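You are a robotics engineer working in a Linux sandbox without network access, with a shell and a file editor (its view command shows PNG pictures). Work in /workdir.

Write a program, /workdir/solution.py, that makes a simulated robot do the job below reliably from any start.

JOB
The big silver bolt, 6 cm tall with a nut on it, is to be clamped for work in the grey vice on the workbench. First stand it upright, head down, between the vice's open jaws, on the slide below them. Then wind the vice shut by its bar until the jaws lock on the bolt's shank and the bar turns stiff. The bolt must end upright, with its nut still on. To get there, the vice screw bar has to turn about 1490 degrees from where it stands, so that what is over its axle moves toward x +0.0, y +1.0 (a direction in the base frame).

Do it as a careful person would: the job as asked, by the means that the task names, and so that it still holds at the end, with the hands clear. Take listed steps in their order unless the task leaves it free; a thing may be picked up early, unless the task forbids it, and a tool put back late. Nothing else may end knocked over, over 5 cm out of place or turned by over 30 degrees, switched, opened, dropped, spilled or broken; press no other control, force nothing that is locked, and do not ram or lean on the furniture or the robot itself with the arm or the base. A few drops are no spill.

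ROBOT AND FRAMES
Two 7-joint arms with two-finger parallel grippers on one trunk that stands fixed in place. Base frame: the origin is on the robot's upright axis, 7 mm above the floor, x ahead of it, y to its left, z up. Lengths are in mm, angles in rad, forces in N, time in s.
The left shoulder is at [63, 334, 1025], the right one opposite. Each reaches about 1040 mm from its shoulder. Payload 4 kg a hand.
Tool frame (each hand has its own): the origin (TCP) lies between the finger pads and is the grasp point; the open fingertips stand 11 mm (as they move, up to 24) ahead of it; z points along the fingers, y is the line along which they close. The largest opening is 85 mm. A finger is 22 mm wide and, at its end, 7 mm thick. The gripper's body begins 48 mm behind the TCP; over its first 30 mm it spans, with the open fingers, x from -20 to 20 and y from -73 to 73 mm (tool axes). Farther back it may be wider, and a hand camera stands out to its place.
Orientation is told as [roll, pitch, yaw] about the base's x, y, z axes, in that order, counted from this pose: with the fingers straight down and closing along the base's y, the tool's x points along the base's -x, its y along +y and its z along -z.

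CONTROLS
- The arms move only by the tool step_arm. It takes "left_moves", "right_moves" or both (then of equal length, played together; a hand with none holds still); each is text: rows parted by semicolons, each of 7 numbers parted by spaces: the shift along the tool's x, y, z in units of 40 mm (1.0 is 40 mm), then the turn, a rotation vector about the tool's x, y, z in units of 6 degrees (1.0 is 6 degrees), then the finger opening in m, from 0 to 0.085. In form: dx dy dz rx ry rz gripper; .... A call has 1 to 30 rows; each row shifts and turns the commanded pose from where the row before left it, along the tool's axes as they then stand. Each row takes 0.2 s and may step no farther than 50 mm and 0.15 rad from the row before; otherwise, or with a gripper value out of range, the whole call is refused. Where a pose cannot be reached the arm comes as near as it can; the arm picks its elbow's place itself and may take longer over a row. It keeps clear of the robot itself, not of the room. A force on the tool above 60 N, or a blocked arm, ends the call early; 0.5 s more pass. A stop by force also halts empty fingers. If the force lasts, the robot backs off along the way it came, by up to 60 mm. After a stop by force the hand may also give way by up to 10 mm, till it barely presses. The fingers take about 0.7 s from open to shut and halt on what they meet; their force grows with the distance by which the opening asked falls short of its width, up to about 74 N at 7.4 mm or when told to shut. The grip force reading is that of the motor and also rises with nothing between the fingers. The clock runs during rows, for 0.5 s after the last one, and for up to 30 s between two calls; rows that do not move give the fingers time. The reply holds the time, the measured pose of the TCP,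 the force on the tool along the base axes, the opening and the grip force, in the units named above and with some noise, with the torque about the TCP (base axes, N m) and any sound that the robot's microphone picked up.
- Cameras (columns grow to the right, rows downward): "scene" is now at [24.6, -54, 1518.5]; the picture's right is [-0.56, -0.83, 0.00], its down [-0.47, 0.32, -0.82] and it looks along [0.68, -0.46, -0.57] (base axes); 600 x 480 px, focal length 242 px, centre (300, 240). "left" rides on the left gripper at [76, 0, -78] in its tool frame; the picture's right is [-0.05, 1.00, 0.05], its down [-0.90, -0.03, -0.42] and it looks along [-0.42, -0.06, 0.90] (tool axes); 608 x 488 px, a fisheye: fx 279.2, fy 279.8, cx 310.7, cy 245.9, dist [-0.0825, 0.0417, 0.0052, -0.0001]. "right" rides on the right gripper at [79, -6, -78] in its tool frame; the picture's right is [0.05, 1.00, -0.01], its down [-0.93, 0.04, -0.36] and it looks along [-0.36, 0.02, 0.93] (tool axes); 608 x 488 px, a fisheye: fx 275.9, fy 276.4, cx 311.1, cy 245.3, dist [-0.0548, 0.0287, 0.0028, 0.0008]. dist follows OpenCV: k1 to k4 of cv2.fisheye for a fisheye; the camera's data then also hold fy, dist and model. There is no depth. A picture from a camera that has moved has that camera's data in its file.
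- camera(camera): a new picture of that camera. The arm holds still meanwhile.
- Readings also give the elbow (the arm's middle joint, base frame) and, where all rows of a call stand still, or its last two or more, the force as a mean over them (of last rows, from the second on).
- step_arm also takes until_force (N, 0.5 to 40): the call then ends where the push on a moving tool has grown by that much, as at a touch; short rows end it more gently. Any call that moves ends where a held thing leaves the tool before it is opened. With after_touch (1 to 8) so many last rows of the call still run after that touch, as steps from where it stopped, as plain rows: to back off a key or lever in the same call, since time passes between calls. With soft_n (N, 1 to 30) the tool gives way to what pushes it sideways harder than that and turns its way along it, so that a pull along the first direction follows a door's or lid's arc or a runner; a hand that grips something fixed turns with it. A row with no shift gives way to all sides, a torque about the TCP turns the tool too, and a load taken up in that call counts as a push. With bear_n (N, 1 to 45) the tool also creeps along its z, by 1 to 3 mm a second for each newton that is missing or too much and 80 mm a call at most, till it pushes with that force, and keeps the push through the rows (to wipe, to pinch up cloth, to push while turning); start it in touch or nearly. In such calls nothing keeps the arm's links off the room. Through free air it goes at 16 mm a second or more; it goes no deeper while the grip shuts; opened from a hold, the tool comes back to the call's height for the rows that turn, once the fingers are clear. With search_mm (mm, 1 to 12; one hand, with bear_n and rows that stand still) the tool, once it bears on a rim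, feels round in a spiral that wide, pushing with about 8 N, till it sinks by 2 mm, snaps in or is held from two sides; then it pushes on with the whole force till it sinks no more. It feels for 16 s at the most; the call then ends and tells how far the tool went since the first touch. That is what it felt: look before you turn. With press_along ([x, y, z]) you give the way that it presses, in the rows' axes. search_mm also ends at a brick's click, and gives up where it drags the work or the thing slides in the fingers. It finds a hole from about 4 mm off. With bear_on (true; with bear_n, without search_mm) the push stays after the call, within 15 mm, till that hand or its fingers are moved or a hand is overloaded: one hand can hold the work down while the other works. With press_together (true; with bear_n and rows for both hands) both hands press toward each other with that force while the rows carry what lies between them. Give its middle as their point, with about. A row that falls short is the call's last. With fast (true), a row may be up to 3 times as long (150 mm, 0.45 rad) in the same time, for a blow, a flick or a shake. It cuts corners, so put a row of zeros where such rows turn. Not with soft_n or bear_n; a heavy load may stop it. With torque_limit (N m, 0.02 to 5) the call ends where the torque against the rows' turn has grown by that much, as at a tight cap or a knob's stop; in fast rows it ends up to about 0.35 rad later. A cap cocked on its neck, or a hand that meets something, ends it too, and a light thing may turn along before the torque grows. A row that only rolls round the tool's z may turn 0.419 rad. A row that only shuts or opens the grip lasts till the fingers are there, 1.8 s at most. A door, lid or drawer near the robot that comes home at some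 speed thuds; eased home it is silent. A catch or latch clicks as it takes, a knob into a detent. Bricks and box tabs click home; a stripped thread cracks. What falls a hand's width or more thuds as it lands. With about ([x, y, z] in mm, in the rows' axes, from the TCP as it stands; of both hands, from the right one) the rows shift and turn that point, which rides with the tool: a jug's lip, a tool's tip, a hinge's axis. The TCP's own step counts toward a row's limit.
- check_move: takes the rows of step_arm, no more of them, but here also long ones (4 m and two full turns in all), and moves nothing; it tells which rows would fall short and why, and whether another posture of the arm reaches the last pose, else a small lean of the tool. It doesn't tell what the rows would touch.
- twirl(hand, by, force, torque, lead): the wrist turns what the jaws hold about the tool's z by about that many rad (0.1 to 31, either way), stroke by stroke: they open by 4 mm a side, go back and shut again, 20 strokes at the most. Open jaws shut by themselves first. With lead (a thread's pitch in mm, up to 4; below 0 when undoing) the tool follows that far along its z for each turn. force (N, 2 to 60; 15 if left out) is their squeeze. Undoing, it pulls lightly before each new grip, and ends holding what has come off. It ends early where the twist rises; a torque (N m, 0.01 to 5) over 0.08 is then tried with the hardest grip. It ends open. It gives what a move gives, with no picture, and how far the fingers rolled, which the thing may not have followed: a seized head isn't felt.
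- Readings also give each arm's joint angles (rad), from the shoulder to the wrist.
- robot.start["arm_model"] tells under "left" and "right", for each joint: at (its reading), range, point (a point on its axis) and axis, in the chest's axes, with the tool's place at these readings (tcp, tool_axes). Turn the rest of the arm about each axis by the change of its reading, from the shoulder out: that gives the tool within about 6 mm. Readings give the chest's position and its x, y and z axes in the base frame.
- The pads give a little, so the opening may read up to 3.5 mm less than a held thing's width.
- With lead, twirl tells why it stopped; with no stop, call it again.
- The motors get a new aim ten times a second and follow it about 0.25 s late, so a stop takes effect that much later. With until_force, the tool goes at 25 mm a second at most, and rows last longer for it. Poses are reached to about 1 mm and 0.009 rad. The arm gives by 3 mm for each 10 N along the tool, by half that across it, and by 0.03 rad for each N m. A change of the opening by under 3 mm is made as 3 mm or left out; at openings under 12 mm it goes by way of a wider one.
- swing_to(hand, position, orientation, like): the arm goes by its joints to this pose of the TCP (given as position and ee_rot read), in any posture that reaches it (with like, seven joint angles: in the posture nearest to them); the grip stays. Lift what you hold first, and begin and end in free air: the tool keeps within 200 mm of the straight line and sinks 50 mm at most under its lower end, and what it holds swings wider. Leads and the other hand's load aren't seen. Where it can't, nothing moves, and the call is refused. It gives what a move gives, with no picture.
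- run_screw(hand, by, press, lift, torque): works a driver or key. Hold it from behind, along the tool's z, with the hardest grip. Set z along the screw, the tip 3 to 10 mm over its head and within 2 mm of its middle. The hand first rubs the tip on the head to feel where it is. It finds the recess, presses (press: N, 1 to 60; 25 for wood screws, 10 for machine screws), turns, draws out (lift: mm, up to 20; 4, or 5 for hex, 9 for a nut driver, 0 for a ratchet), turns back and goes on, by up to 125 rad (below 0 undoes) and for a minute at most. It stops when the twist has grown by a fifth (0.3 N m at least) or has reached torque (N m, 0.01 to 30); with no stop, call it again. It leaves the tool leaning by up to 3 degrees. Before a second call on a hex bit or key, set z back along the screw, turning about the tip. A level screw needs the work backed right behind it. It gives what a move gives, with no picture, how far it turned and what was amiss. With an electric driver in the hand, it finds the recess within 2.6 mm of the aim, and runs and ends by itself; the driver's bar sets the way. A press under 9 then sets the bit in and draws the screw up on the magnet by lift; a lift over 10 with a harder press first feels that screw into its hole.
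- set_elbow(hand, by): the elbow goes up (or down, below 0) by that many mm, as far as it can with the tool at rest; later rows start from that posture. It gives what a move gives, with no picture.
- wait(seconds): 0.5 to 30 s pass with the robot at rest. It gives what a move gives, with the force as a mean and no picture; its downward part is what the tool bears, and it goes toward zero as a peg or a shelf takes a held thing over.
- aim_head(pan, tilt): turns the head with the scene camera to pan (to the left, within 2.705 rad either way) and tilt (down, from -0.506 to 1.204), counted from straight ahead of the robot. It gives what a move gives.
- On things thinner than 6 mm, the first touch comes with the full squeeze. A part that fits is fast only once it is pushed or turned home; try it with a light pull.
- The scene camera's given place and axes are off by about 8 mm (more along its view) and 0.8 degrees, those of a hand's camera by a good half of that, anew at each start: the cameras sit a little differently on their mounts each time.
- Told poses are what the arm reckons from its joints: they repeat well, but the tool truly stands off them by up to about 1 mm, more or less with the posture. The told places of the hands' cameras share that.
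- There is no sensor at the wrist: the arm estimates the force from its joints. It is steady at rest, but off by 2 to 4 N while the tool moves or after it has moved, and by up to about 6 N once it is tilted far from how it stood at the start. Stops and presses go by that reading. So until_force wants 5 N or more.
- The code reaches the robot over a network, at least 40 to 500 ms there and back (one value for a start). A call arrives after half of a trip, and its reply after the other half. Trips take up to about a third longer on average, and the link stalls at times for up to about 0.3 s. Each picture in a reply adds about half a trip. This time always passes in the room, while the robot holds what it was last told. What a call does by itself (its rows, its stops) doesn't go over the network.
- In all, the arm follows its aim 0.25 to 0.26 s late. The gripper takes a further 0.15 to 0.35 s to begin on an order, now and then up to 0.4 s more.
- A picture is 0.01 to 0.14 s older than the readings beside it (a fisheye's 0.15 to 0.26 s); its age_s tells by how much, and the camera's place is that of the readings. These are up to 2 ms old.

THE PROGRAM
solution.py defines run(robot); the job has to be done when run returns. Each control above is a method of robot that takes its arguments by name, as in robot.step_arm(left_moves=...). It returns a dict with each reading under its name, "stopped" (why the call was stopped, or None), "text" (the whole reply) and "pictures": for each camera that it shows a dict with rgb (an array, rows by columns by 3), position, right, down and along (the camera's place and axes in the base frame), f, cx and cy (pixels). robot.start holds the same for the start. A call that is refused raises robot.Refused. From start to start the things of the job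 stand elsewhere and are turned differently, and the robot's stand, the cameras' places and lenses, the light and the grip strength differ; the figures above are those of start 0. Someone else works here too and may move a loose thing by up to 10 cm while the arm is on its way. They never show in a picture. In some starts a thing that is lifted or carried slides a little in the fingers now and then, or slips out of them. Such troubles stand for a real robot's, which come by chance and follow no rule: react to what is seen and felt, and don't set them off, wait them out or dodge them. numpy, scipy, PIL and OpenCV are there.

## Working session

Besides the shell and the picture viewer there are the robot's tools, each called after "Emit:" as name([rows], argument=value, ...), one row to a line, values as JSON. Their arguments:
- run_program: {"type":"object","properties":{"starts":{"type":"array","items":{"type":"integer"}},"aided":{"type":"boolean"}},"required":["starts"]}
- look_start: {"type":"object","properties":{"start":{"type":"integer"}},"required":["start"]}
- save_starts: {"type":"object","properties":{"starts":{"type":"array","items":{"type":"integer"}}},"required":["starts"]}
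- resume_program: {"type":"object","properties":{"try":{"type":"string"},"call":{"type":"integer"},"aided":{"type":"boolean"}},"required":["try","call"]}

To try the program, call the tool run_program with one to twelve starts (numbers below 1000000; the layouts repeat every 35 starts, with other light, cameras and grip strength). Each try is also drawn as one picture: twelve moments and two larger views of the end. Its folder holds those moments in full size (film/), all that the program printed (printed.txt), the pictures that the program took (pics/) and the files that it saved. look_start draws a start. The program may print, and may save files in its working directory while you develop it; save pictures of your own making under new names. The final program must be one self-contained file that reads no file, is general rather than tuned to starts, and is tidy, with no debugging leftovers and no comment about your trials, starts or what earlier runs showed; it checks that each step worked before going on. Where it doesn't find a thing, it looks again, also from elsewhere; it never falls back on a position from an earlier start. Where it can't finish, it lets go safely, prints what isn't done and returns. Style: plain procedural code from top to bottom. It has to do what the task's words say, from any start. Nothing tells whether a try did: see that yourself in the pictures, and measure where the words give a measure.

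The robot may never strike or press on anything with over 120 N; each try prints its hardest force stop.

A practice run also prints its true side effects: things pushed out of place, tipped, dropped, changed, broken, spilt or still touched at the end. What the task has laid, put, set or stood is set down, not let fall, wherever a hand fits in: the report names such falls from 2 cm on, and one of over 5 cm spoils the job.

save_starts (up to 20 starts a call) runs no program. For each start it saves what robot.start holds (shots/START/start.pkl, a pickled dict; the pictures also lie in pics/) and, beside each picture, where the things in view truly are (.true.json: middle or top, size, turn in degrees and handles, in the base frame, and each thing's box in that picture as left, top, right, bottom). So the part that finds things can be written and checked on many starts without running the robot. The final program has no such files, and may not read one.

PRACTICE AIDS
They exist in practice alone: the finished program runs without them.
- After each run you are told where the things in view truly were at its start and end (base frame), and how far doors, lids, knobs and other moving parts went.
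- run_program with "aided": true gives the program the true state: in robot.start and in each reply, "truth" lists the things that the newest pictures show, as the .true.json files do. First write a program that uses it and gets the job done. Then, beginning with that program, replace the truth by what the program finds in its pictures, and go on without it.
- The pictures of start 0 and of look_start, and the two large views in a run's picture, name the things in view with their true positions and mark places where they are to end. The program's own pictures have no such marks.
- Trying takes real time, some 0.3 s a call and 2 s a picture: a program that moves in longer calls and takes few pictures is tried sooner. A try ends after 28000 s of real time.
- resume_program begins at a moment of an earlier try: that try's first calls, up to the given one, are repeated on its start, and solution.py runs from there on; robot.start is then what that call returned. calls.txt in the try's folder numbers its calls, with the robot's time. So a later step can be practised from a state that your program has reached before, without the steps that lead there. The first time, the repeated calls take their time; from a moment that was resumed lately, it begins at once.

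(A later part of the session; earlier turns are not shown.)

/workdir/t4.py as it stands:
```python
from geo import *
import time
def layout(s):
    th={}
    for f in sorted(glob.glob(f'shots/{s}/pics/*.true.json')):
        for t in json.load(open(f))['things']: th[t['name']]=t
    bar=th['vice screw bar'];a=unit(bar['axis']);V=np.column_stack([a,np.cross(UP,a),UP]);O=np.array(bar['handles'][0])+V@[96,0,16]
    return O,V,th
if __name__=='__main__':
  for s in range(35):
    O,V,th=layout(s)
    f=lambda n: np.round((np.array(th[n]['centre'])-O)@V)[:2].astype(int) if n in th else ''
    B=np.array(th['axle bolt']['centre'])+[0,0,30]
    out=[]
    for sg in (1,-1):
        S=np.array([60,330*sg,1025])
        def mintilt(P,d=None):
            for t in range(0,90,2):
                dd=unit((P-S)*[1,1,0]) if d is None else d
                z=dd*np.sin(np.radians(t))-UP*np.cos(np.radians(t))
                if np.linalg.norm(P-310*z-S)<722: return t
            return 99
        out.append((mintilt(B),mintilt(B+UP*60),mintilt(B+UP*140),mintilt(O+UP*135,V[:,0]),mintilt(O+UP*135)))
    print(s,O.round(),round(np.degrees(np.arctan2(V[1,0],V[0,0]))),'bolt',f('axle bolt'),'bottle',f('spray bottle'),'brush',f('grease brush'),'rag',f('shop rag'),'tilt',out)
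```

```bash
cd /workdir; cat src/50_plan* src/60_look*
```

```text
# ---------------------------------------------------------------- choosing poses

JOINT_ROOM = 0.1
SWITCH_COST = 0.3               # of going over to the other hand
CARRY_HEIGHT = JAW_TOP + 22     # of the bolt's head over the slide
HANDY_SPOT = (180, -140)        # behind and beside the vice, away from the bench's edges


def obstacles(job):
    bench = [[BENCH_EDGE, -2000, BENCH_Z - 40], [2000, 2000, BENCH_Z]]
    return np.vstack([vice_blocks(job.vice.gap), job.bottle, [bench]])


def least_room(job, hand, paths):
    """For each list of poses, the least room that the joints have; below 0 if they can't follow it."""
    joints, room = postures(job, hand, *(np.array([[pose[k] for pose in path] for path in paths]) for k in (0, 1)))
    return np.where(np.abs(np.diff(joints, axis=1)).max((1, 2)) < 1.2, room.min(1), -1)


def swept_points(vice, poses, opening):
    points = hand_points(opening)
    return to_vice(vice, np.vstack([place + points @ axes.T for place, axes in poses]))


def viewpoints(job, target, distances, steepness):
    """Reachable poses over the jaws' level, as unlike as can be, that look at the target from about that far."""
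    hand, chosen = job.hand, []
    heading = bearing(target - shoulder(job, hand))
    ways = grid(np.linspace(-1.2, 1.2, 9), np.linspace(0.1, 1.1, 6), (-0.6, 0, 0.6), (1, 1.3, 1.7))
    axes = np.array([tool_axes(heading + side, lean, roll) for side, lean, roll, _ in ways])
    sight, farther = axes @ unit([-0.26, 0, 0.97]), ways[:, 3]
    unlike = 2 - sight[:, 2] - 0.1 * np.abs(axes[:, :, 1] @ level(heading))
    for distance in distances:
        eyes = target - distance * farther[:, None] * sight
        places = eyes - axes @ job.lens[hand]
        body = to_vice(job.vice, places[:, None] + hand_points(WIDE_OPEN) @ axes.transpose(0, 2, 1))
        joints, room = postures(job, hand, places, axes)
        good = (room > 1.5 * JOINT_ROOM) & (body[..., 2].min(1) > JAW_TOP + 35) \
            & (body[..., 0].max(1) < job.bottle[:, 0, 0].min(initial=400) - 50)
        blind = hidden(to_vice(job.vice, target), to_vice(job.vice, eyes), obstacles(job)) | (-sight[:, 2] < steepness)
        merit = unlike - 3 * blind - 4 * farther - 2 * (joints[:, 1] < 0.15) - (np.abs(joints[:, 6]) > 2.3)
        good &= unlike > 0
        if good.any():
            best = np.flatnonzero(good)[merit[good].argmax()]
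            chosen.append((places[best], axes[best]))
            unlike = np.minimum(unlike, 0.5 * np.linalg.norm(axes - axes[best], axis=(1, 2))
                                + 1.5 * np.linalg.norm(sight - sight[best], axis=1))
    return sorted(chosen, key=lambda pose: pose[1][:, 1] @ level(heading))


def grip_offset(heading, lean):
    """From the standing bolt's top to the TCP: as deep a grip as lets the leaning fingers into the vice's gap."""
    width, cos, tan = 30.0, math.cos(lean), max(math.tan(lean), 1e-3)
    corner_depth = min(30.0, (width - 2 * PAD_HALF * cos) / tan)
    corner_ahead = (corner_depth * tan - 2 * PAD_HALF * cos) / 2
    corner = turn(UP, heading) @ [corner_ahead, 0, JAW_TOP - BOLT_HEIGHT - corner_depth]
    return corner - tool_axes(heading, lean) @ [-PAD_HALF, 0, FINGERTIP]


def standing_plan(vice, hand, top, heading, lean):
    """The way in (high, just short, around the shank), the lift, the carry, and the seat between the jaws."""
    place, axes = top + grip_offset(heading, lean), tool_axes(heading, lean)
    seat = from_vice(vice, [-vice.gap / 2, 0, BOLT_HEIGHT]) + grip_offset(vice.yaw, lean), tool_axes(vice.yaw, lean)
    over = seat[0] + CARRY_HEIGHT * UP, seat[1]
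    high = np.array([*place[:2], over[0][2]]), tool_axes(heading, lean + 0.14 * (lean > 0.3))
    return SimpleNamespace(hand=hand, width=SHANK, opening=46, cost=abs(lean - 0.15) + 0.1 * abs(heading - vice.yaw),
                           way_in=[high, (place - 50 * axes[:, 2], axes), (place, axes)],
                           lift=[(place + 20 * UP, axes), high], carry=between(high, over, 4), seat=seat)


def grip_likeness(one, other):
    """From 0 to 1: how nearly two poses put the fingertips in the same places."""
    apart = math.dist(*(place + FINGERTIP * axes[:, 2] for place, axes in (one, other)))
    return max(0, 1 - apart / 25) * (one[1][:, 1] @ other[1][:, 1]) ** 4


def crowding(job, plan):
    """A cost for how near the hand comes to things; infinite if it would touch one."""
    high, short, around = plan.way_in
    way_in = [high, *between(high, short, 3), *between(short, around, 3)]
    body = np.vstack([swept_points(job.vice, way_in, plan.opening),
                      swept_points(job.vice, plan.lift + plan.carry, plan.width)])
    at_seat = swept_points(job.vice, [plan.seat], plan.opening)
    clear = min(clearance(body, vice_blocks(job.vice.gap)), clearance(body, job.bottle) / 3, 20)
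    return 6 / clear - 0.3 if clear > 3 and clearance(np.vstack([body, at_seat]), obstacles(job)) > 2 else math.inf


def best_plan(job, plans):
    """The cheapest of the plans that the arm can follow with the hand clear of things, or None."""
    for plan in plans:
        plan.cost += job.switch_cost * (plan.hand != job.hand)
        plan.cost += 3 * sum(grip_likeness(grip, plan.way_in[-1]) for grip in job.failed_grips)
    best, least = None, math.inf
    for hand in sorted(HANDS, key=lambda hand: hand != job.hand):
        waiting = sorted((plan for plan in plans if plan.hand == hand), key=lambda plan: plan.cost)
        while waiting and waiting[0].cost < least:
            batch, waiting = waiting[:40], waiting[40:]
            rooms = least_room(job, hand, [[*plan.way_in, *plan.lift, *plan.carry, plan.seat] for plan in batch])
            for plan, room in zip(batch, rooms):
                plan.cost += 0.6 * max(0.35 - room, 0) if room > JOINT_ROOM else math.inf
                if plan.cost < least:
                    plan.cost += crowding(job, plan)
                if plan.cost < least:
                    best, least = plan, plan.cost
    return best


def plan_into_vice(job, bolt):
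    """How to take the standing bolt by its shank and stand it between the jaws."""
    top = from_vice(job.vice, bolt[:3]) + (BOLT_HEIGHT - SHANK_MIDDLE) * UP
    plans = []
    for hand in HANDS:
        for side, lean in grid(np.radians(range(-180, 180, 15)), np.radians(range(0, 57, 4))):
            if level(job.vice.yaw + side) @ unit(top - shoulder(job, hand)) > 0:
                plans.append(standing_plan(job.vice, hand, top, job.vice.yaw + side, lean))
                plans[-1].way = np.degrees([side, lean]).round()  #DBG
    return best_plan(job, plans)


def bolt_frame(vice, bolt):
    """The shank's middle and axes in the base frame: z toward the tip, x toward the side that it may lie on."""
    return from_vice(vice, bolt[:3]), turn(UP, vice.yaw + bolt[3]) @ turn([0, 1, 0], bolt[4])


def ways_to_hold(frame, lying):
    """Rows of cost, width, spot on the bolt and tool axes: by the shank or, if it lies, by the nut or both ends."""
    ways = []
    if not lying:
        for side, lean in np.radians(grid(range(0, 360, 15), range(15, 76, 10))):
            spot = [0, 0, NUT_TOP + 5.5 + PAD_HALF * math.sin(lean) + 8 * math.cos(lean)]
            ways.append((0, SHANK, spot, frame @ tool_axes(side, lean)))
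        return ways
    for side, lean, roll in np.radians(grid((-17, 0, 17), range(25, 106, 10), (0, 180))):
        spot = [0, 0, NUT_TOP + 5.5 + PAD_HALF * math.sin(lean)]
        ways.append((0, SHANK, spot, frame @ tool_axes(side, lean, roll)))
    for skew, lean, roll in np.radians(grid((-35, 0, 35), range(80, 151, 10), (0, 180))):
        spot, width = [0, 0, NUT_TOP - 7 - 8 * math.cos(lean)], NUT_WIDTH + 18 * abs(skew)
        ways.append((0.2 + abs(skew), width, spot, turn(UP, skew) @ frame @ tool_axes(0, lean, roll)))
    for side, roll in np.radians(grid(range(-60, 61, 15), (-90, 90))):
        spot = [0, 8 * math.sin(side), BOLT_HEIGHT / 2]
        ways.append((0.8, BOLT_HEIGHT, spot, frame @ tool_axes(side, math.pi / 2, roll)))
    return ways


def bench_grips(vice, bolt):
    """Grips (cost, width, pose) on a bolt on the bench, as deep as the bench allows."""
    middle, frame = bolt_frame(vice, bolt)
    grips = []
    for cost, width, spot, axes in ways_to_hold(frame, bolt[4] > 0):
        place = middle + frame @ (spot - SHANK_MIDDLE * UP) - finger_reach(width) * axes[:, 2]
        lowest = min(swept_points(vice, [(place, axes)], opening)[:, 2].min() for opening in (width, width + 16))
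        depth = min((lowest - BENCH_Z - 2.5) / -axes[2, 2], 10)
        if depth + PAD_HALF * abs(axes[2, 0] / axes[2, 2]) > 2.5:
            grips.append((cost + 5 * abs(axes[2, 1]), width, (place + depth * axes[:, 2], axes)))
    return grips


def plan_shift(job, bolt, goals):
    """How to take the bolt from the bench and leave it there again in one of the goals, each a pose and its cost."""
    middle, frame = bolt_frame(job.vice, bolt)
    grips, reachable, plans = bench_grips(job.vice, bolt), [], []
    for hand in HANDS if grips else ():
        ways_in = [[(place + 110 * UP - 70 * axes[:, 2] + 30 * unit(shoulder(job, hand) - middle), axes),
                    (place - 50 * axes[:, 2], axes), (place, axes)] for _, _, (place, axes) in grips]
        rooms = least_room(job, hand, ways_in)
        reachable += [(hand, way_in, *grip) for way_in, grip, room in zip(ways_in, grips, rooms) if room > JOINT_ROOM]
    for goal, goal_cost in goals:
        goal_middle, goal_frame = bolt_frame(job.vice, goal)
        change, track = goal_frame @ frame.T, np.linspace(bolt[:3], goal[:3], 8)
        rise = next((h for h in (45, 80, 120) if clearance(track + h * UP, vice_blocks(job.vice.gap)) > 45), 170)
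        for hand, way_in, grip_cost, width, (place, axes) in reachable:
            seat = goal_middle + change @ (place - middle), change @ axes
            leans = np.arccos(-0.999 * np.array([axes[2, 2], seat[1][2, 2]]))
            if leans[1] < 1.33:
                cost = grip_cost + goal_cost + 0.15 * angle_between(axes, seat[1])
                cost += leans ** 2 @ [0.8, 0.5] + (leans[1] > 1.21)
                raised, over = (place + rise * UP, axes), (seat[0] + rise * UP, seat[1])
                plans.append(SimpleNamespace(hand=hand, width=width, opening=width + 16, cost=cost, way_in=way_in,
                                             lift=[raised], carry=between(raised, over, 6), seat=seat))
                plans[-1].way = (width, round(grip_cost, 2), rise, np.round(goal, 1), np.degrees(leans).round())  #DBG
    return best_plan(job, plans)


def lying_pose(spot, heading, height=LYING_HEIGHT):
    return np.array([spot[0], spot[1], BENCH_Z + height, heading, math.pi / 2])


def plan_onto_bench(job, bolt, views):
    """How to stand the bolt on a bare spot near the vice, or else to lay it the better way round for that."""
    if bolt[4]:
        bolt = lying_pose(bolt, bolt[3], max(bolt[2] - BENCH_Z, LYING_HEIGHT))
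    spots = bare_spots(views, job.vice, bolt)
    spots = spots[clearance(spots[:, None], np.vstack([vice_blocks(job.vice.gap), job.bottle])) > 45]
    if not len(spots):
        return None
    spots = spots[peaks(spots, -np.linalg.norm(spots[:, :2] - HANDY_SPOT, axis=1), 80, 3)]
    upright = [[(np.array([*(spot + SHANK_MIDDLE * UP), heading, 0]), math.dist(spot[:2], HANDY_SPOT) / 300)
                for heading in RIM] for spot in spots]
    goals = sum(upright, [])
    plan = plan_shift(job, bolt, goals)
    for spot, on_spot, good_enough in zip(spots, upright, (1.9, 3.2, 3.2)):
        if not bolt[4] or plan and plan.cost < good_enough:
            break
        sequels = [plan_shift(job, lying_pose(spot, heading), on_spot) for heading in RIM]
        costs = np.array([1 + 0.7 * sequel.cost if sequel else math.inf for sequel in sequels])
        for heading in RIM:
            still_to_turn = np.arccos(np.cos(RIM - heading))
            goals.append((lying_pose(spot, heading, LYING_HEIGHT + 5), min(costs + 2 * still_to_turn)))
        plan = plan_shift(job, bolt, goals)
    return plan


def stroke_poses(vice, gap, lean, begin):
    """One half turn with shut fingers: the way down beside the bar, and the arc that sweeps it over the top."""
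    axes = tool_axes(vice.yaw, lean)
    angles = np.radians(np.linspace(begin, 103, 24))
    ahead = np.interp(angles, [0, 1.2], [16 * math.tan(lean), 0])
    arc = np.column_stack([BAR_X - gap + ahead, BAR_REACH * np.sin(angles) - 20,
                           SCREW_Z + BAR_REACH * np.cos(angles) - 16])
    beside = arc[0] - [0, 9, 0]
    tips = [[beside[0], beside[1], JAW_TOP + 25], beside, *arc]
    poses = [(tip - FINGERTIP * axes[:, 2], axes) for tip in from_vice(vice, tips)]
    return poses[:2], poses[2:]


def plan_strokes(job):
    """The hand and lean for winding that leave the joints the most room."""
    options = []
    for hand, lean in itertools.product(HANDS, np.radians([15, 20, 25, 30, 35])):
        paths = [sum(stroke_poses(job.vice, gap, lean, -90), []) for gap in (job.vice.gap, SHANK - 3)]
        room = least_room(job, hand, paths).min()
        if room > 0.02:
            options.append((0.5 * abs(lean - 0.35) - min(room, 0.3) - 0.1 * (hand == job.hand), hand, lean))
    return min(options)[1:] if options else None


# ---------------------------------------------------------------- getting about and looking

def lift_clear(job, hand):
    place = job.aim[hand][0]
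    return move(job, hand, place + UP * max(0, shoulder(job, hand)[2] + 165 - place[2]))


def rest_pose(job, hand):
    """High in front of the shoulder, from where the hand's camera overlooks the bench."""
    home = shoulder(job, hand)
    return home + [320, 0, 215], tool_axes(-0.3 * np.sign(home[1]), 0.8)


def stow(job, hand):
    """Raise a hand from its rest, out of the other arm's way."""
    move(job, hand, shoulder(job, hand) + [380, 0, 520], tool_axes(0, 1.1))


def free_room(job, poses):
    body = swept_points(job.vice, poses, WIDE_OPEN)
    return min(clearance(body, obstacles(job)), clearance(body, job.bottle) / 2)


def drawn_back(job, pose):
    """The pose, then the same ever farther up and toward the shoulder, as far as the arm can do that."""
    place, axes = pose
    homeward = unit((shoulder(job, job.hand) - place) * [1, 1, 0])
    places = place + np.array([[30, 50], [0, 130], [130, 80], [200, 170]]) @ [homeward, UP]
    poses = [pose]
    for farther, room in zip(places, postures(job, job.hand, places, axes)[1]):
        poses.append((farther, axes) if room > 0 else poses[-1])
    return poses


def travel(job, goal):
    """Take the empty working hand through free air: in a straight line, else by its joints, drawn back if need be."""
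    hand, start, awkward = job.hand, job.aim[job.hand], []
    drift = job.now[hand + "_joint angles"] - postures(job, hand, *start)[0]
    at_ends = free_room(job, [start, goal])
    for first, last in zip(drawn_back(job, start), drawn_back(job, goal)):
        ends = postures(job, hand, [first[0], last[0]], [first[1], last[1]])[0]
        places, axes = forward(job, hand, np.linspace(ends[0] + drift, ends[1], 12))[:2]
        line = np.linspace(first[0], last[0], 12)
        straight = [first, *zip(line[1:-1], axes[1:-1]), last, goal]
        joints, room = postures(job, hand, line, axes)
        clear = room.min() > 0 and free_room(job, straight) > min(20, at_ends - 3)
        smooth = joints[:, 1].min() > 0.03 and np.abs(drift).max() < 1.1 and np.abs(np.diff(joints, axis=0)).max() < 0.8
        if clear and smooth and room.min() > 0.03:
            if follow_or_return(job, hand, straight):
                return True
        elif clear:
            awkward.append(straight)
        if free_room(job, zip(places, axes)) > min(40, at_ends + 10):
            print('swing', (first[0] - start[0]).round(), round(room.min(), 2), round(joints[:, 1].min(), 2), np.abs(drift).max().round(2))  #DBG
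            if follow(job, hand, [first]) and swing(job, hand, *last) and follow(job, hand, [goal]):
                return True
    print('awkward' if awkward else 'no way')  #DBG
    return bool(awkward) and follow_or_return(job, hand, awkward[-1])


def park(job):
    if travel(job, rest_pose(job, job.hand)):
        stow(job, job.hand)
    else:
        lift_clear(job, job.hand)


def tour(job, target, distances, steepness=0.0):
    """Views of a point of the vice's frame, taken with the working hand."""
    job.grip[job.hand] = WIDE_OPEN
    return [look(job, job.hand) for pose in viewpoints(job, from_vice(job.vice, target), distances, steepness)
            if travel(job, pose)]


def survey(job, hand):
    """Make this the working hand; measure its camera's mount, and with that the vice. None if that fails."""
    if job.hand is None:
        stow(job, "left" if hand == "right" else "right")
    else:
        park(job)
        move(job, hand, *rest_pose(job, hand))
    job.hand = hand
    views = tour(job, [10, 0, JAW_TOP + 5], (400, 200, 330, 210, 330, 250))
    mount = find_mount(views)
    if mount is None:
        return None
    job.mount[hand] = mount
    for view in views:
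        view.place, view.axes = mounted(view, mount)
    vice = fit_vice(views, np.array([*job.vice.origin, job.vice.yaw])) or fit_vice(views, vice_candidates(views)[0])
    if vice is None:
        return None
    job.vice = vice
    return views


def find_vice(job):
    """Find and measure the vice; the close views of it, or None."""
    overview = [look(job, camera) for camera in ("scene", *HANDS)]
    for pans in ((), (-0.9, 0.0, 0.9)):
        for pan in pans:
            job.now = job.robot.aim_head(pan=pan, tilt=0.8)
            overview.append(look(job, "scene"))
        for pose in vice_candidates(overview)[:2]:
            job.vice = SimpleNamespace(origin=pose[:3], yaw=pose[3], gap=60.0)
            job.bottle = bottle_blocks(overview, job.vice)
            behind = from_vice(job.vice, [120, 0, 0])
            views = survey(job, min(HANDS, key=lambda hand: math.dist(shoulder(job, hand), behind)))
            if views:
                job.bottle = bottle_blocks(overview + views, job.vice)
                return views
    return None


def find_bolt(job, spots):
    """Look at each spot of the bench in turn, and more closely at what may be the bolt. Its pose and the views."""
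    spots, visited = list(spots), []
    while spots and len(visited) < 10:
        spot = np.array(spots.pop(0)[:2])
        if all(math.dist(spot, other) > 40 for other in visited):
            visited.append(spot)
            views = tour(job, [*spot, BENCH_Z + 25], (250, 290, 270, 310))
            found = bolt_candidates(views, job.vice, spot, 220) if len(views) > 1 else []
            print('bolt', spot, len(views), [(np.round(p, 1).tolist(), round(float(s), 2)) for p, s in found[:4]])  #DBG
            if found and found[0][1] > 0.25 and math.dist(found[0][0][:2], spot) < 90:
                return found[0][0], views
            spots[:0] = [pose for pose, support in found[:2] if support > 0.2]
    return None, []


def bolt_between_jaws(job):
    """The pose of the bolt if it stands upright on the slide, else None."""
    views = tour(job, [-job.vice.gap / 2, 0, BOLT_HEIGHT], (165, 175, 185), 0.85)
    return find_tip(views, job.vice) if views else None, views
```

```bash
cd /workdir; cat src/70_work*; cat f.sh b.sh o.sh p.sh
```

```text
# ---------------------------------------------------------------- standing the bolt in the vice

def holds_bolt(job):
    return job.grip[job.hand] == 0 and job.now[job.hand + "_opening"] > SHANK - 5


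def still_there(job, bolt):
    seen, likeness = fit_bolt([look(job, job.hand)], job.vice, bolt)
    print('check', np.round(seen - bolt, 1), round(likeness, 2))  #DBG
    return likeness > 0.15 and math.dist(seen[:2], bolt[:2]) < 5


def take_bolt(job, plan, bolt):
    """Close the fingers on the bolt. False if it has been moved, something is in the way, or the grip is wrong."""
    hand = job.hand
    high, short, around = plan.way_in
    stands_free = not bolt[4] and bolt[2] < 0
    job.grip[hand] = plan.opening
    if not travel(job, high):
        job.failed_grips.append(around)
        return False
    for pose in (short, around):
        if not follow(job, hand, [pose], until_force=10):
            job.failed_grips.append(around)
            break
        if stands_free and not still_there(job, bolt):
            break
    else:
        if set_grip(job, hand, 0) < plan.width + 3 and holds_bolt(job):
            return True
        job.failed_grips.append(around)
        set_grip(job, hand, plan.opening)
    follow(job, hand, [short, high] if job.aim[hand][0][2] < short[0][2] else [high], step=15)
    return False


def set_down(job, seat):
    """Lower the held bolt till it bears on something at about the height of its seat."""
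    hand = job.hand
    place, axes = seat
    move(job, hand, place + 6 * UP, axes, until_force=8)
    for _ in range(4):
        before = job.aim[hand][0][2]
        if not holds_bolt(job) or move(job, hand, place - 20 * UP, axes, step=1.5, until_force=6):
            return False
        if before - job.aim[hand][0][2] < 2:
            break
    print('seated', np.round(job.aim[hand][0] - place, 1))  #DBG
    return holds_bolt(job) and job.aim[hand][0][2] < place[2] + 28


def let_go(job, opening):
    """Open the fingers and draw them up to above the jaws' level."""
    hand = job.hand
    set_grip(job, hand, opening)
    place = job.aim[hand][0]
    rise = max(0, JAW_TOP + 65 - to_vice(job.vice, place)[2])
    follow(job, hand, [(place + min(rise, 40) * UP, job.aim[hand][1])], step=10)
    move(job, hand, place + rise * UP)


def transfer(job, plan):
    """Carry the held bolt to its seat and leave it there. False if it got away or could not be seated."""
    hand = job.hand
    carried = follow(job, hand, plan.lift, step=5) and holds_bolt(job) and follow(job, hand, plan.carry, step=18)
    seated = carried and holds_bolt(job) and set_down(job, plan.seat)
    if not holds_bolt(job):
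        print("The bolt slipped out of the fingers.")
    elif not seated:
        print("The bolt could not be set down, so it is put back.")
        follow(job, hand, (plan.carry[::-1] if carried else []) + plan.lift[::-1], step=15)
        set_down(job, plan.way_in[-1])
    let_go(job, plan.opening)
    return seated


def stand_bolt(job, views):
    """Stand the bolt between the jaws. Returns what went wrong, or None."""
    spots = [pose for pose, _ in bolt_candidates(views, job.vice, [200, 0], 330)[:3]]
    elsewhere = list(grid([170, 380], [-120, 80, -330])) + [[50, -200], [50, 130]]
    bolt = None
    for _ in range(40):
        if bolt is None:
            bolt, views = find_bolt(job, spots + elsewhere)
        if bolt is None:
            return "the bolt is not to be found on the bench"
        if bolt[4]:
            print("The bolt lies on its side and has to be stood up first.")
            plan = plan_onto_bench(job, bolt, views)
        else:
            plan = plan_into_vice(job, bolt) or plan_onto_bench(job, bolt, views)
        if plan is None:
            on_slide = bolt[2] > 0
            return None if on_slide else "the bolt is where neither hand can take it"
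        print('plan', plan.hand, plan.way, round(plan.cost, 2))  #DBG
        spots, target, bolt = [bolt], bolt, None
        job.switch_cost = SWITCH_COST if plan.hand == job.hand else 10 * job.switch_cost
        if plan.hand != job.hand:
            if not survey(job, plan.hand):
                return "the other hand could not make out the vice"
        elif take_bolt(job, plan, target):
            seated = transfer(job, plan)
            under_hand = to_vice(job.vice, job.aim[job.hand][0])
            print('transfer', seated, under_hand.round())  #DBG
            spots, job.failed_grips = [under_hand], []
            if math.hypot(*under_hand[:2]) < 120:
                bolt, views = bolt_between_jaws(job)
                if seated and bolt is not None and abs(bolt[1]) < 9:
                    return None
    return "the bolt could not be stood between the jaws"


# ---------------------------------------------------------------- winding

def sweep(job, arc):
    """Push the bar along the arc, anew after each stop for as long as it yields. False if it doesn't get through."""
    hand, first = job.hand, 0
    for _ in range(6):
        before = job.aim[hand][0]
        if follow(job, hand, arc[first:], until_force=15):
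            return True
        if first and math.dist(before, job.aim[hand][0]) < 3:
            break
        first = nearest_pose(job, hand, arc[:-1]) + 1
    return False


def wind_shut(job):
    """Turn the bar by half turns until it is stiff. Returns what went wrong, or None."""
    choice = plan_strokes(job)
    if choice is None:
        return "the bar is out of reach"
    hand, lean = choice
    if hand != job.hand and not survey(job, hand):
        return "the winding hand could not make out the vice"
    vice, begin = job.vice, -90
    job.grip[hand] = 0
    if not travel(job, stroke_poses(vice, vice.gap, lean, begin)[0][0]):
        return "the hand could not get to the bar"
    for _ in range(math.ceil((vice.gap - SHANK) / (SCREW_LEAD / 2)) + 6):
        down, arc = stroke_poses(vice, vice.gap, lean, begin)
        there = (follow(job, hand, down[:1]) or travel(job, down[0])) and follow(job, hand, down[1:], until_force=15)
        swept = there and sweep(job, arc)
        stiff = there and bool(job.now["stopped"])
        x, y, z = to_vice(vice, job.aim[hand][0])
        top = to_vice(vice, down[0][0])[2]
        way_up = from_vice(vice, [[x, y - 3, z + 10], [x, y - 3, top], [x, 0, top]])
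        follow(job, hand, [(place, down[0][1]) for place in way_up])
        gap, support = measure_gap([look(job, hand)], vice, vice.gap + np.arange(-5.5, 1.6, 0.25))
        print('stroke', swept, stiff, np.round([y, z]), gap, round(support, 2), job.now[hand + '_joint angles'])  #DBG
        vice.gap = gap if support > 0.2 else vice.gap - swept * SCREW_LEAD / 2
        if stiff and vice.gap < SHANK + 0.8:
            return None
        begin = -66 if swept else -90
    return "the bar did not turn stiff with the jaws on the shank"


# ---------------------------------------------------------------- the job

def do_job(job):
    """Returns what is left undone, or None."""
    for hand in HANDS:
        lift_clear(job, hand)
    for hand in sorted(HANDS, key=lambda hand: -job.aim[hand][0][1] * shoulder(job, hand)[1]):
        swing(job, hand, *rest_pose(job, hand))
    views = find_vice(job)
    if views is None:
        return "the vice was not found, so the bolt is not clamped"
    trouble = stand_bolt(job, views)
    if trouble:
        return trouble + "; it is not in the vice, and the vice is not wound shut"
    trouble = wind_shut(job)
    if trouble:
        return trouble + "; the bolt is in the vice, but not clamped"
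    if bolt_between_jaws(job)[0] is None:
        return "the vice is wound tight, but the bolt is not seen upright in it"
    return None


def withdraw(job):
    """Leave the bolt, if it is still held, on what lies under it, and take the hand away."""
    if holds_bolt(job):
        move(job, job.hand, job.aim[job.hand][0] - 200 * UP, step=5, until_force=6)
        let_go(job, job.now[job.hand + "_opening"] + 16)
    park(job)


def run(robot):
    job = SimpleNamespace(robot=robot, now=robot.start, hand=None, vice=None, bottle=None, failed_grips=[],
                          switch_cost=SWITCH_COST, mount={}, aim={}, lens={}, grip=dict.fromkeys(HANDS, WIDE_OPEN))
    for hand in HANDS:
        place, axes = job.aim[hand] = measured_pose(job, hand)
        job.lens[hand] = (robot.start["pictures"][hand]["position"] - place) @ axes
    try:
        trouble = do_job(job)
    except robot.Refused as refusal:
        trouble = f"the robot refused a move ({refusal}), so the bolt may not be clamped"
    if job.hand:
        withdraw(job)
    print(f"Not done: {trouble}." if trouble else "Done: the bolt stands clamped in the vice.")
cat src/[1-8]*.py | grep -v '#DBG' | python -c "import sys; open('solution.py','w').write(sys.stdin.read().rstrip()+'\n')"
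cat src/[1-8]*.py > dev.py; cat dev.py src/x_log.py > solution.py
for d in "$@"; do echo == $d; grep -v '^stroke True\|^swing\|set_down.*force on\|^cand' runs/$d/out.txt | awk '/true bolt/{k=$1 $5 $6 $7 $8; if(k==p)next; p=k; sub(/ bar .*/,"")}1' | cut -c1-${W:-170}; done
for d in "$@"; do echo == $d; grep '^plan\|^transfer\|  ! \|no way\|refused\|^Not\|^check.* 0.[01][0-9]*$\|^check.* -0.[0-9]*$\|Error' $d/out.txt | grep -v 'set_down.*force on\|wind_shut.*force on' | cut -c1-${W:-130}; done
```

View /workdir/runs/022_start849/film.png

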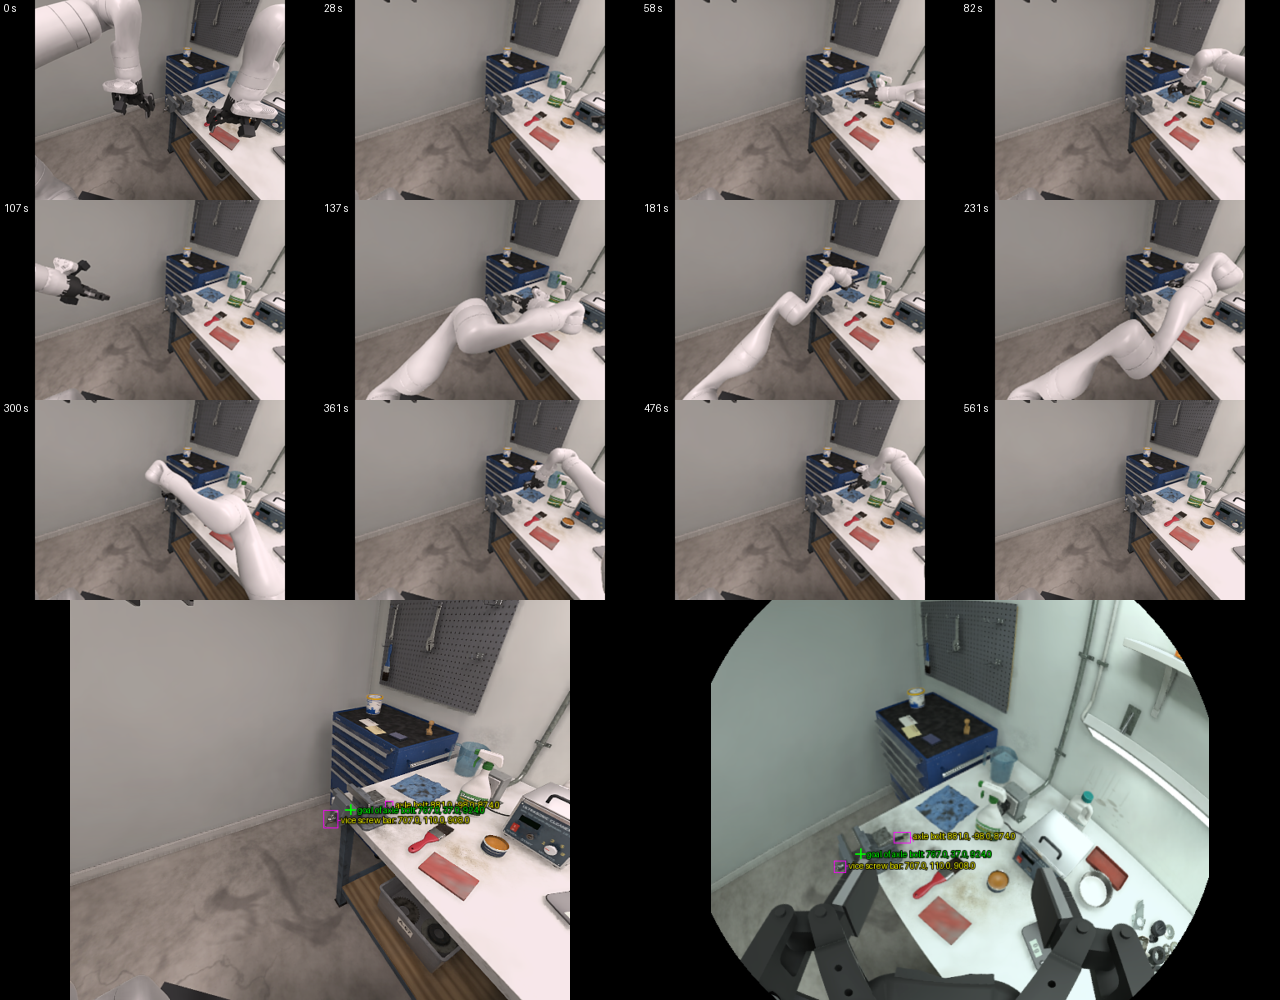

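View /workdir/runs/022_start1073/film.png

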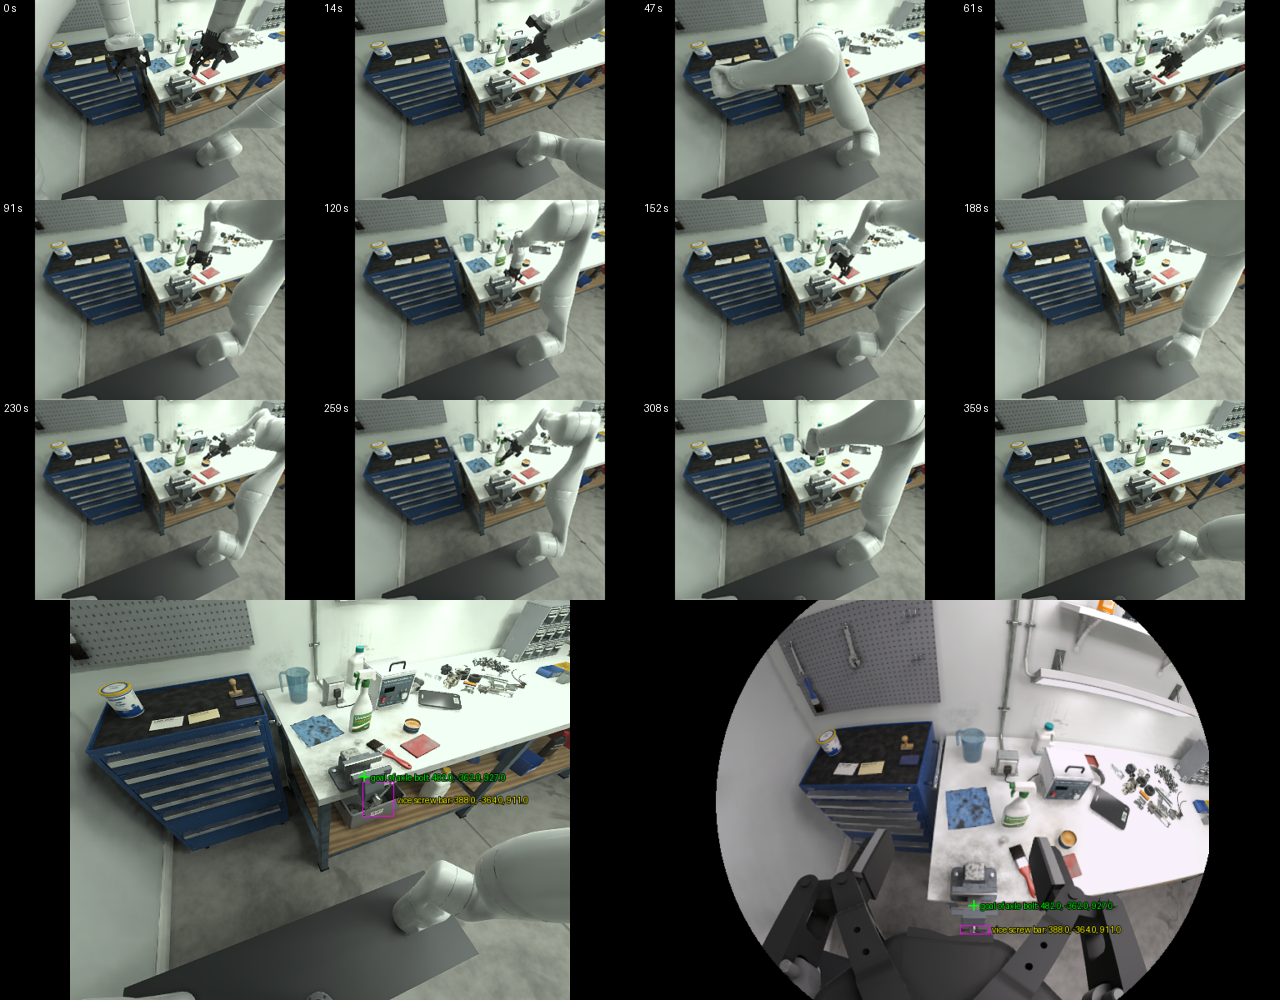

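```bash
cd /workdir; cut -c1-150 runs/022_start1073/calls.txt | sed -n 25,60p; wc -l runs/022_start849/calls.txt; ls runs/022_start849/pics | wc -l; cat pm.py
```

```text
25 57.7 s camera
26 61.1 s step_arm
27 62.2 s wait
28 62.3 s camera
29 65.7 s step_arm
30 66.8 s wait
31 66.8 s camera
32 82.5 s step_arm
33 84.1 s step_arm
34 85.2 s wait
35 85.3 s camera
36 90.9 s step_arm
37 92.0 s wait
38 92.1 s camera
39 95.5 s step_arm
40 96.6 s wait
41 96.7 s camera
42 100.1 s step_arm
43 101.2 s wait
44 101.3 s camera
45 111.1 s step_arm
46 115.6 s step_arm
47 116.7 s wait
48 116.8 s camera
49 119.5 s step_arm
50 120.6 s wait
51 120.7 s camera
52 122.8 s step_arm
53 129.4 s step_arm
54 130.7 s step_arm
55 132.7 s step_arm
56 133.5 s step_arm
57 134.3 s step_arm
58 140.6 s step_arm
59 141.7 s wait
60 141.8 s camera
243 runs/022_start849/calls.txt
124
import glob,cv2,numpy as np,sys
ims=[]
for d in sys.argv[1:]:
    F=sorted(glob.glob(f'runs/{d}/pics/*.png')+glob.glob(f'runs/{d}/pics/*.jpg'))
    for k in range(10,len(F)-12,3):
        im=cv2.resize(cv2.imread(F[k])[150:350,205:405],(125,125),interpolation=cv2.INTER_AREA); cv2.putText(im,f'{d[-3:]} {k}',(3,12),0,.4,(0,0,255),1); ims.append(im)
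while len(ims)%10: ims.append(ims[0]*0)
cv2.imwrite('v/a.png',np.vstack([np.hstack(ims[i:i+10]) for i in range(0,len(ims),10)]))
```

```bash
cd /workdir; cp solution.py final_022.py; sh b.sh; cat src/x_log.py; cat t18.py; cat t27.py
```

```text
import pickle, sys, inspect, time, traceback
_run, _look, _take = run, look, take_reply
_log, _T = [], {}
class _R:
    def __init__(s, r): s.r = r
    def __getattr__(s, k): return getattr(s.r, k)
    def camera(s, camera):
        s.last = s.r.camera(camera=camera); return s.last
def look(job, camera):
    v = _look(job, camera); r = job.robot.last
    names = [f.function for f in inspect.stack()[1:5]]
    tag = [n for n in names if n not in ('tour', '<listcomp>')][0]
    truth = r.get('truth')
    _log.append(dict(pic=dict(r['pictures'][camera]), cam=camera, truth=truth, tag=tag, now={k: x for k, x in job.now.items() if k not in ('pictures', 'truth')},
                     vice=job.vice and dict(vars(job.vice)), mount=dict(job.mount), bottle=job.bottle))
    _T.update({t['name']: t for t in truth or []})
    if job.vice and 'axle bolt' in _T and tag != 'survey':
        b = _T['axle bolt']; print('   ', tag, job.now['clock'], 'true bolt', to_vice(job.vice, b['centre']).round(1), b['tilt'], 'bar', _T['vice screw bar']['now'], to_vice(job.vice, _T['vice screw bar']['handles'][0]).round(1))
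    return v
def take_reply(job, hand, reply, place, axes):
    ok = _take(job, hand, reply, place, axes)
    if not ok: print('   !', [f.function for f in inspect.stack()[1:6] if f.function not in ('follow','move','follow_or_return')][0], reply['clock'], (reply['stopped'] or '').replace('the force on the tool changed by as much as was asked','force on')[11:].split(';')[0], (job.aim[hand][0] - place).round(1), job.vice and to_vice(job.vice, job.aim[hand][0]).round(), reply[hand + '_wrist_force'], reply[hand + '_opening'], '' if reply['stopped'] else reply[hand + '_joint angles'])
    return ok
def run(robot):
    out = sys.stdout; sys.stdout = open('out.txt', 'w'); np.set_printoptions(suppress=True, legacy='1.25')
    try: _run(_R(robot))
    except Exception: traceback.print_exc(file=sys.stdout); raise
    finally:
        sys.stdout.close(); sys.stdout = out; pickle.dump(_log, open('log.pkl', 'wb'))
        print(open('out.txt').read().split('\n')[-2])
from dev import *
import dev,time,pickle,sys
from t4 import layout
np.set_printoptions(suppress=True,precision=2,legacy='1.25')
def mk(s):
    d=pickle.load(open(f'shots/{s}/start.pkl','rb'))
    O,V,th=layout(s); vice=SimpleNamespace(origin=O+17.7*V[:,0],yaw=bearing(V[:,0]),gap=40.)
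    job=SimpleNamespace(robot=SimpleNamespace(start=d),now=d,lens={h:np.array([77,0,-78.]) for h in HANDS},vice=vice,hand='left',failed_grips=[],switch_cost=0.3)
    b=to_vice(vice,th['spray bottle']['centre'])*[1,1,0]+BENCH_Z*UP if 'spray bottle' in th else np.array([420,-200,BENCH_Z]);job.bottle=b+np.array([[[-50,-50,0],[50,50,275]]])
    return job,th
def spots(views,vice,bolt):
    g=grid(range(50,270,20),range(-140,130,20),[BENCH_Z]);return np.vstack([g,grid([50,70,90],[-260,-280],[BENCH_Z])])
dev.bare_spots=spots
if __name__=='__main__':
  for s in map(int,sys.argv[2:]):
    rng=np.random.default_rng(s)
    job,th=mk(s);b=to_vice(job.vice,th['axle bolt']['centre']);t=time.time();r='';bad=[]
    while len(r)<8:
        lying=sys.argv[1]=='L'
        pose=np.r_[b[:2]+rng.uniform(30,100)*level(rng.uniform(0,6.3))[:2],-51 if lying else -20.5,rng.uniform(0,6.3)*lying,1.63*lying]
        pts=pose[:3]+bolt_axes(pose)*grid([-30,-10,10])
        if clearance(pts,vice_blocks(40))<13 or clearance(pts,job.bottle)<8 or pts[:,0].min()<0: continue
        p=None if lying else plan_into_vice(job,pose)
        if p: r+='V';continue
        p=plan_onto_bench(job,pose,[])
        r+='-' if p is None else 'E' if p.width>40 else 'nN'[int(p.way[3][4]>0)] if p.width>20 else 'SL'[int(p.way[3][4]>0)]
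        if p is None: bad.append(pose.round(1))
    print(s,b.round(),r,round(time.time()-t),bad,job.bottle[0].mean(0).round() if bad else '',flush=True)
from t18 import *
def cases(s,n=3):
    rng=np.random.default_rng(s); job,th=mk(s);b=to_vice(job.vice,th['axle bolt']['centre']);out=[]
    while len(out)<n:
        c=b[:2] if len(out)<2 else np.array([170,-130])
        pose=np.r_[c+rng.uniform(30,170)*level(rng.uniform(0,6.3))[:2],-51,rng.uniform(0,6.3),1.57]
        g=min(clearance(pose[:3]+bolt_axes(pose)*grid([h]),vice_blocks(40))-r for h,r in((-30,14),(11,8)))
        if 0<g<4 and pose[0]>20: out.append(pose)
    return job,out
if __name__=='__main__':
  for s in map(int,sys.argv[1:]):
    job,C=cases(s);r='';bad=[]
    for pose in C:
        p=plan_shift(job,pose,[(lying_pose([170,-140],h,16),0) for h in RIM])
        r+='-' if p is None else 'E' if p.width>40 else 'N' if p.width>20 else 'S'
        if p is None: bad.append((int(pose[0]),int(pose[1]),int(math.degrees(pose[3]))))
    print(s,r,*bad,flush=True)
```

Emit:
run_program(starts=[849,1073], aided=true)

```text
start 849: the program ran to its end; ended at 434 s after 178 calls; force stops 0; side effects: none; picture: runs/023_start849/film.png
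truly, at the start (base frame, mm): axle bolt middle [842.0, -202.0, 892.0], turned 156.0 degrees; vice screw bar middle [707.0, 110.0, 908.0], turned to 2280.0 degrees (shut 0.0, open 200.0); scouring pad middle [570.0, -291.0, 867.0]
truly, at the end (base frame, mm): axle bolt middle [773.0, 28.0, 954.0], turned 144.0 degrees; vice jaws top [767.0, 37.0, 924.0], turned -141.0 degrees; vice screw bar middle [724.0, 89.0, 908.0], turned to 703.4 degrees (shut 0.0, open 200.0)
truly, parts that move: vice screw bar turns from 0 (shut) to 200 (open) degrees: 2280 at the start, 703.4 to 2280 on the way, 703.4 at the end; vice jaw slides from 0 (shut) to 80 (open) mm: 38 at the start, 11.7 to 38 on the way, 11.7 at the end; spray bottle trigger turns from 0 (shut) to 20 (open) degrees: -0 at the start, -0 to -0 on the way, -0 at the end; cleaner power switch turns from -9 (shut) to 9 (open) degrees: -9 at the start, -9 to -9 on the way, -9 at the end; cleaner start button slides from 0 (shut) to 2 (open) mm: -0 at the start, -0 to -0 on the way, -0 at the end; cleaner timer dial turns from 0 (shut) to 180 (open) degrees: 0 at the start, 0 to 0 on the way, 0 at the end; cleaner lid turns from 0 (shut) to 105 (open) degrees: -0 at the start, -0 to -0 on the way, -0 at the end
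Done: the bolt stands clamped in the vice.

start 1073: the program ran to its end; ended at 385 s after 144 calls; force stops 0; side effects: none; picture: runs/023_start1073/film.png
truly, at the start (base frame, mm): axle bolt middle [550.0, -480.0, 895.0], turned 83.0 degrees; vice screw bar middle [388.0, -364.0, 911.0], turned to 2280.0 degrees (shut 0.0, open 200.0); vice jaw middle [485.0, -362.0, 927.0], slid to 38.0 (shut 0.0, open 80.0); axle nut middle [550.0, -480.0, 881.0], turned 83.0 degrees
truly, at the end (base frame, mm): vice jaws top [482.0, -362.0, 927.0], turned -89.0 degrees; vice screw bar middle [414.0, -363.0, 911.0], turned to 702.2 degrees (shut 0.0, open 200.0)
truly, parts that move: vice screw bar turns from 0 (shut) to 200 (open) degrees: 2280 at the start, 702.2 to 2280 on the way, 702.2 at the end; vice jaw slides from 0 (shut) to 80 (open) mm: 38 at the start, 11.7 to 38 on the way, 11.7 at the end; spray bottle trigger turns from 0 (shut) to 20 (open) degrees: -0 at the start, -0 to -0 on the way, -0 at the end
Done: the bolt stands clamped in the vice.
```

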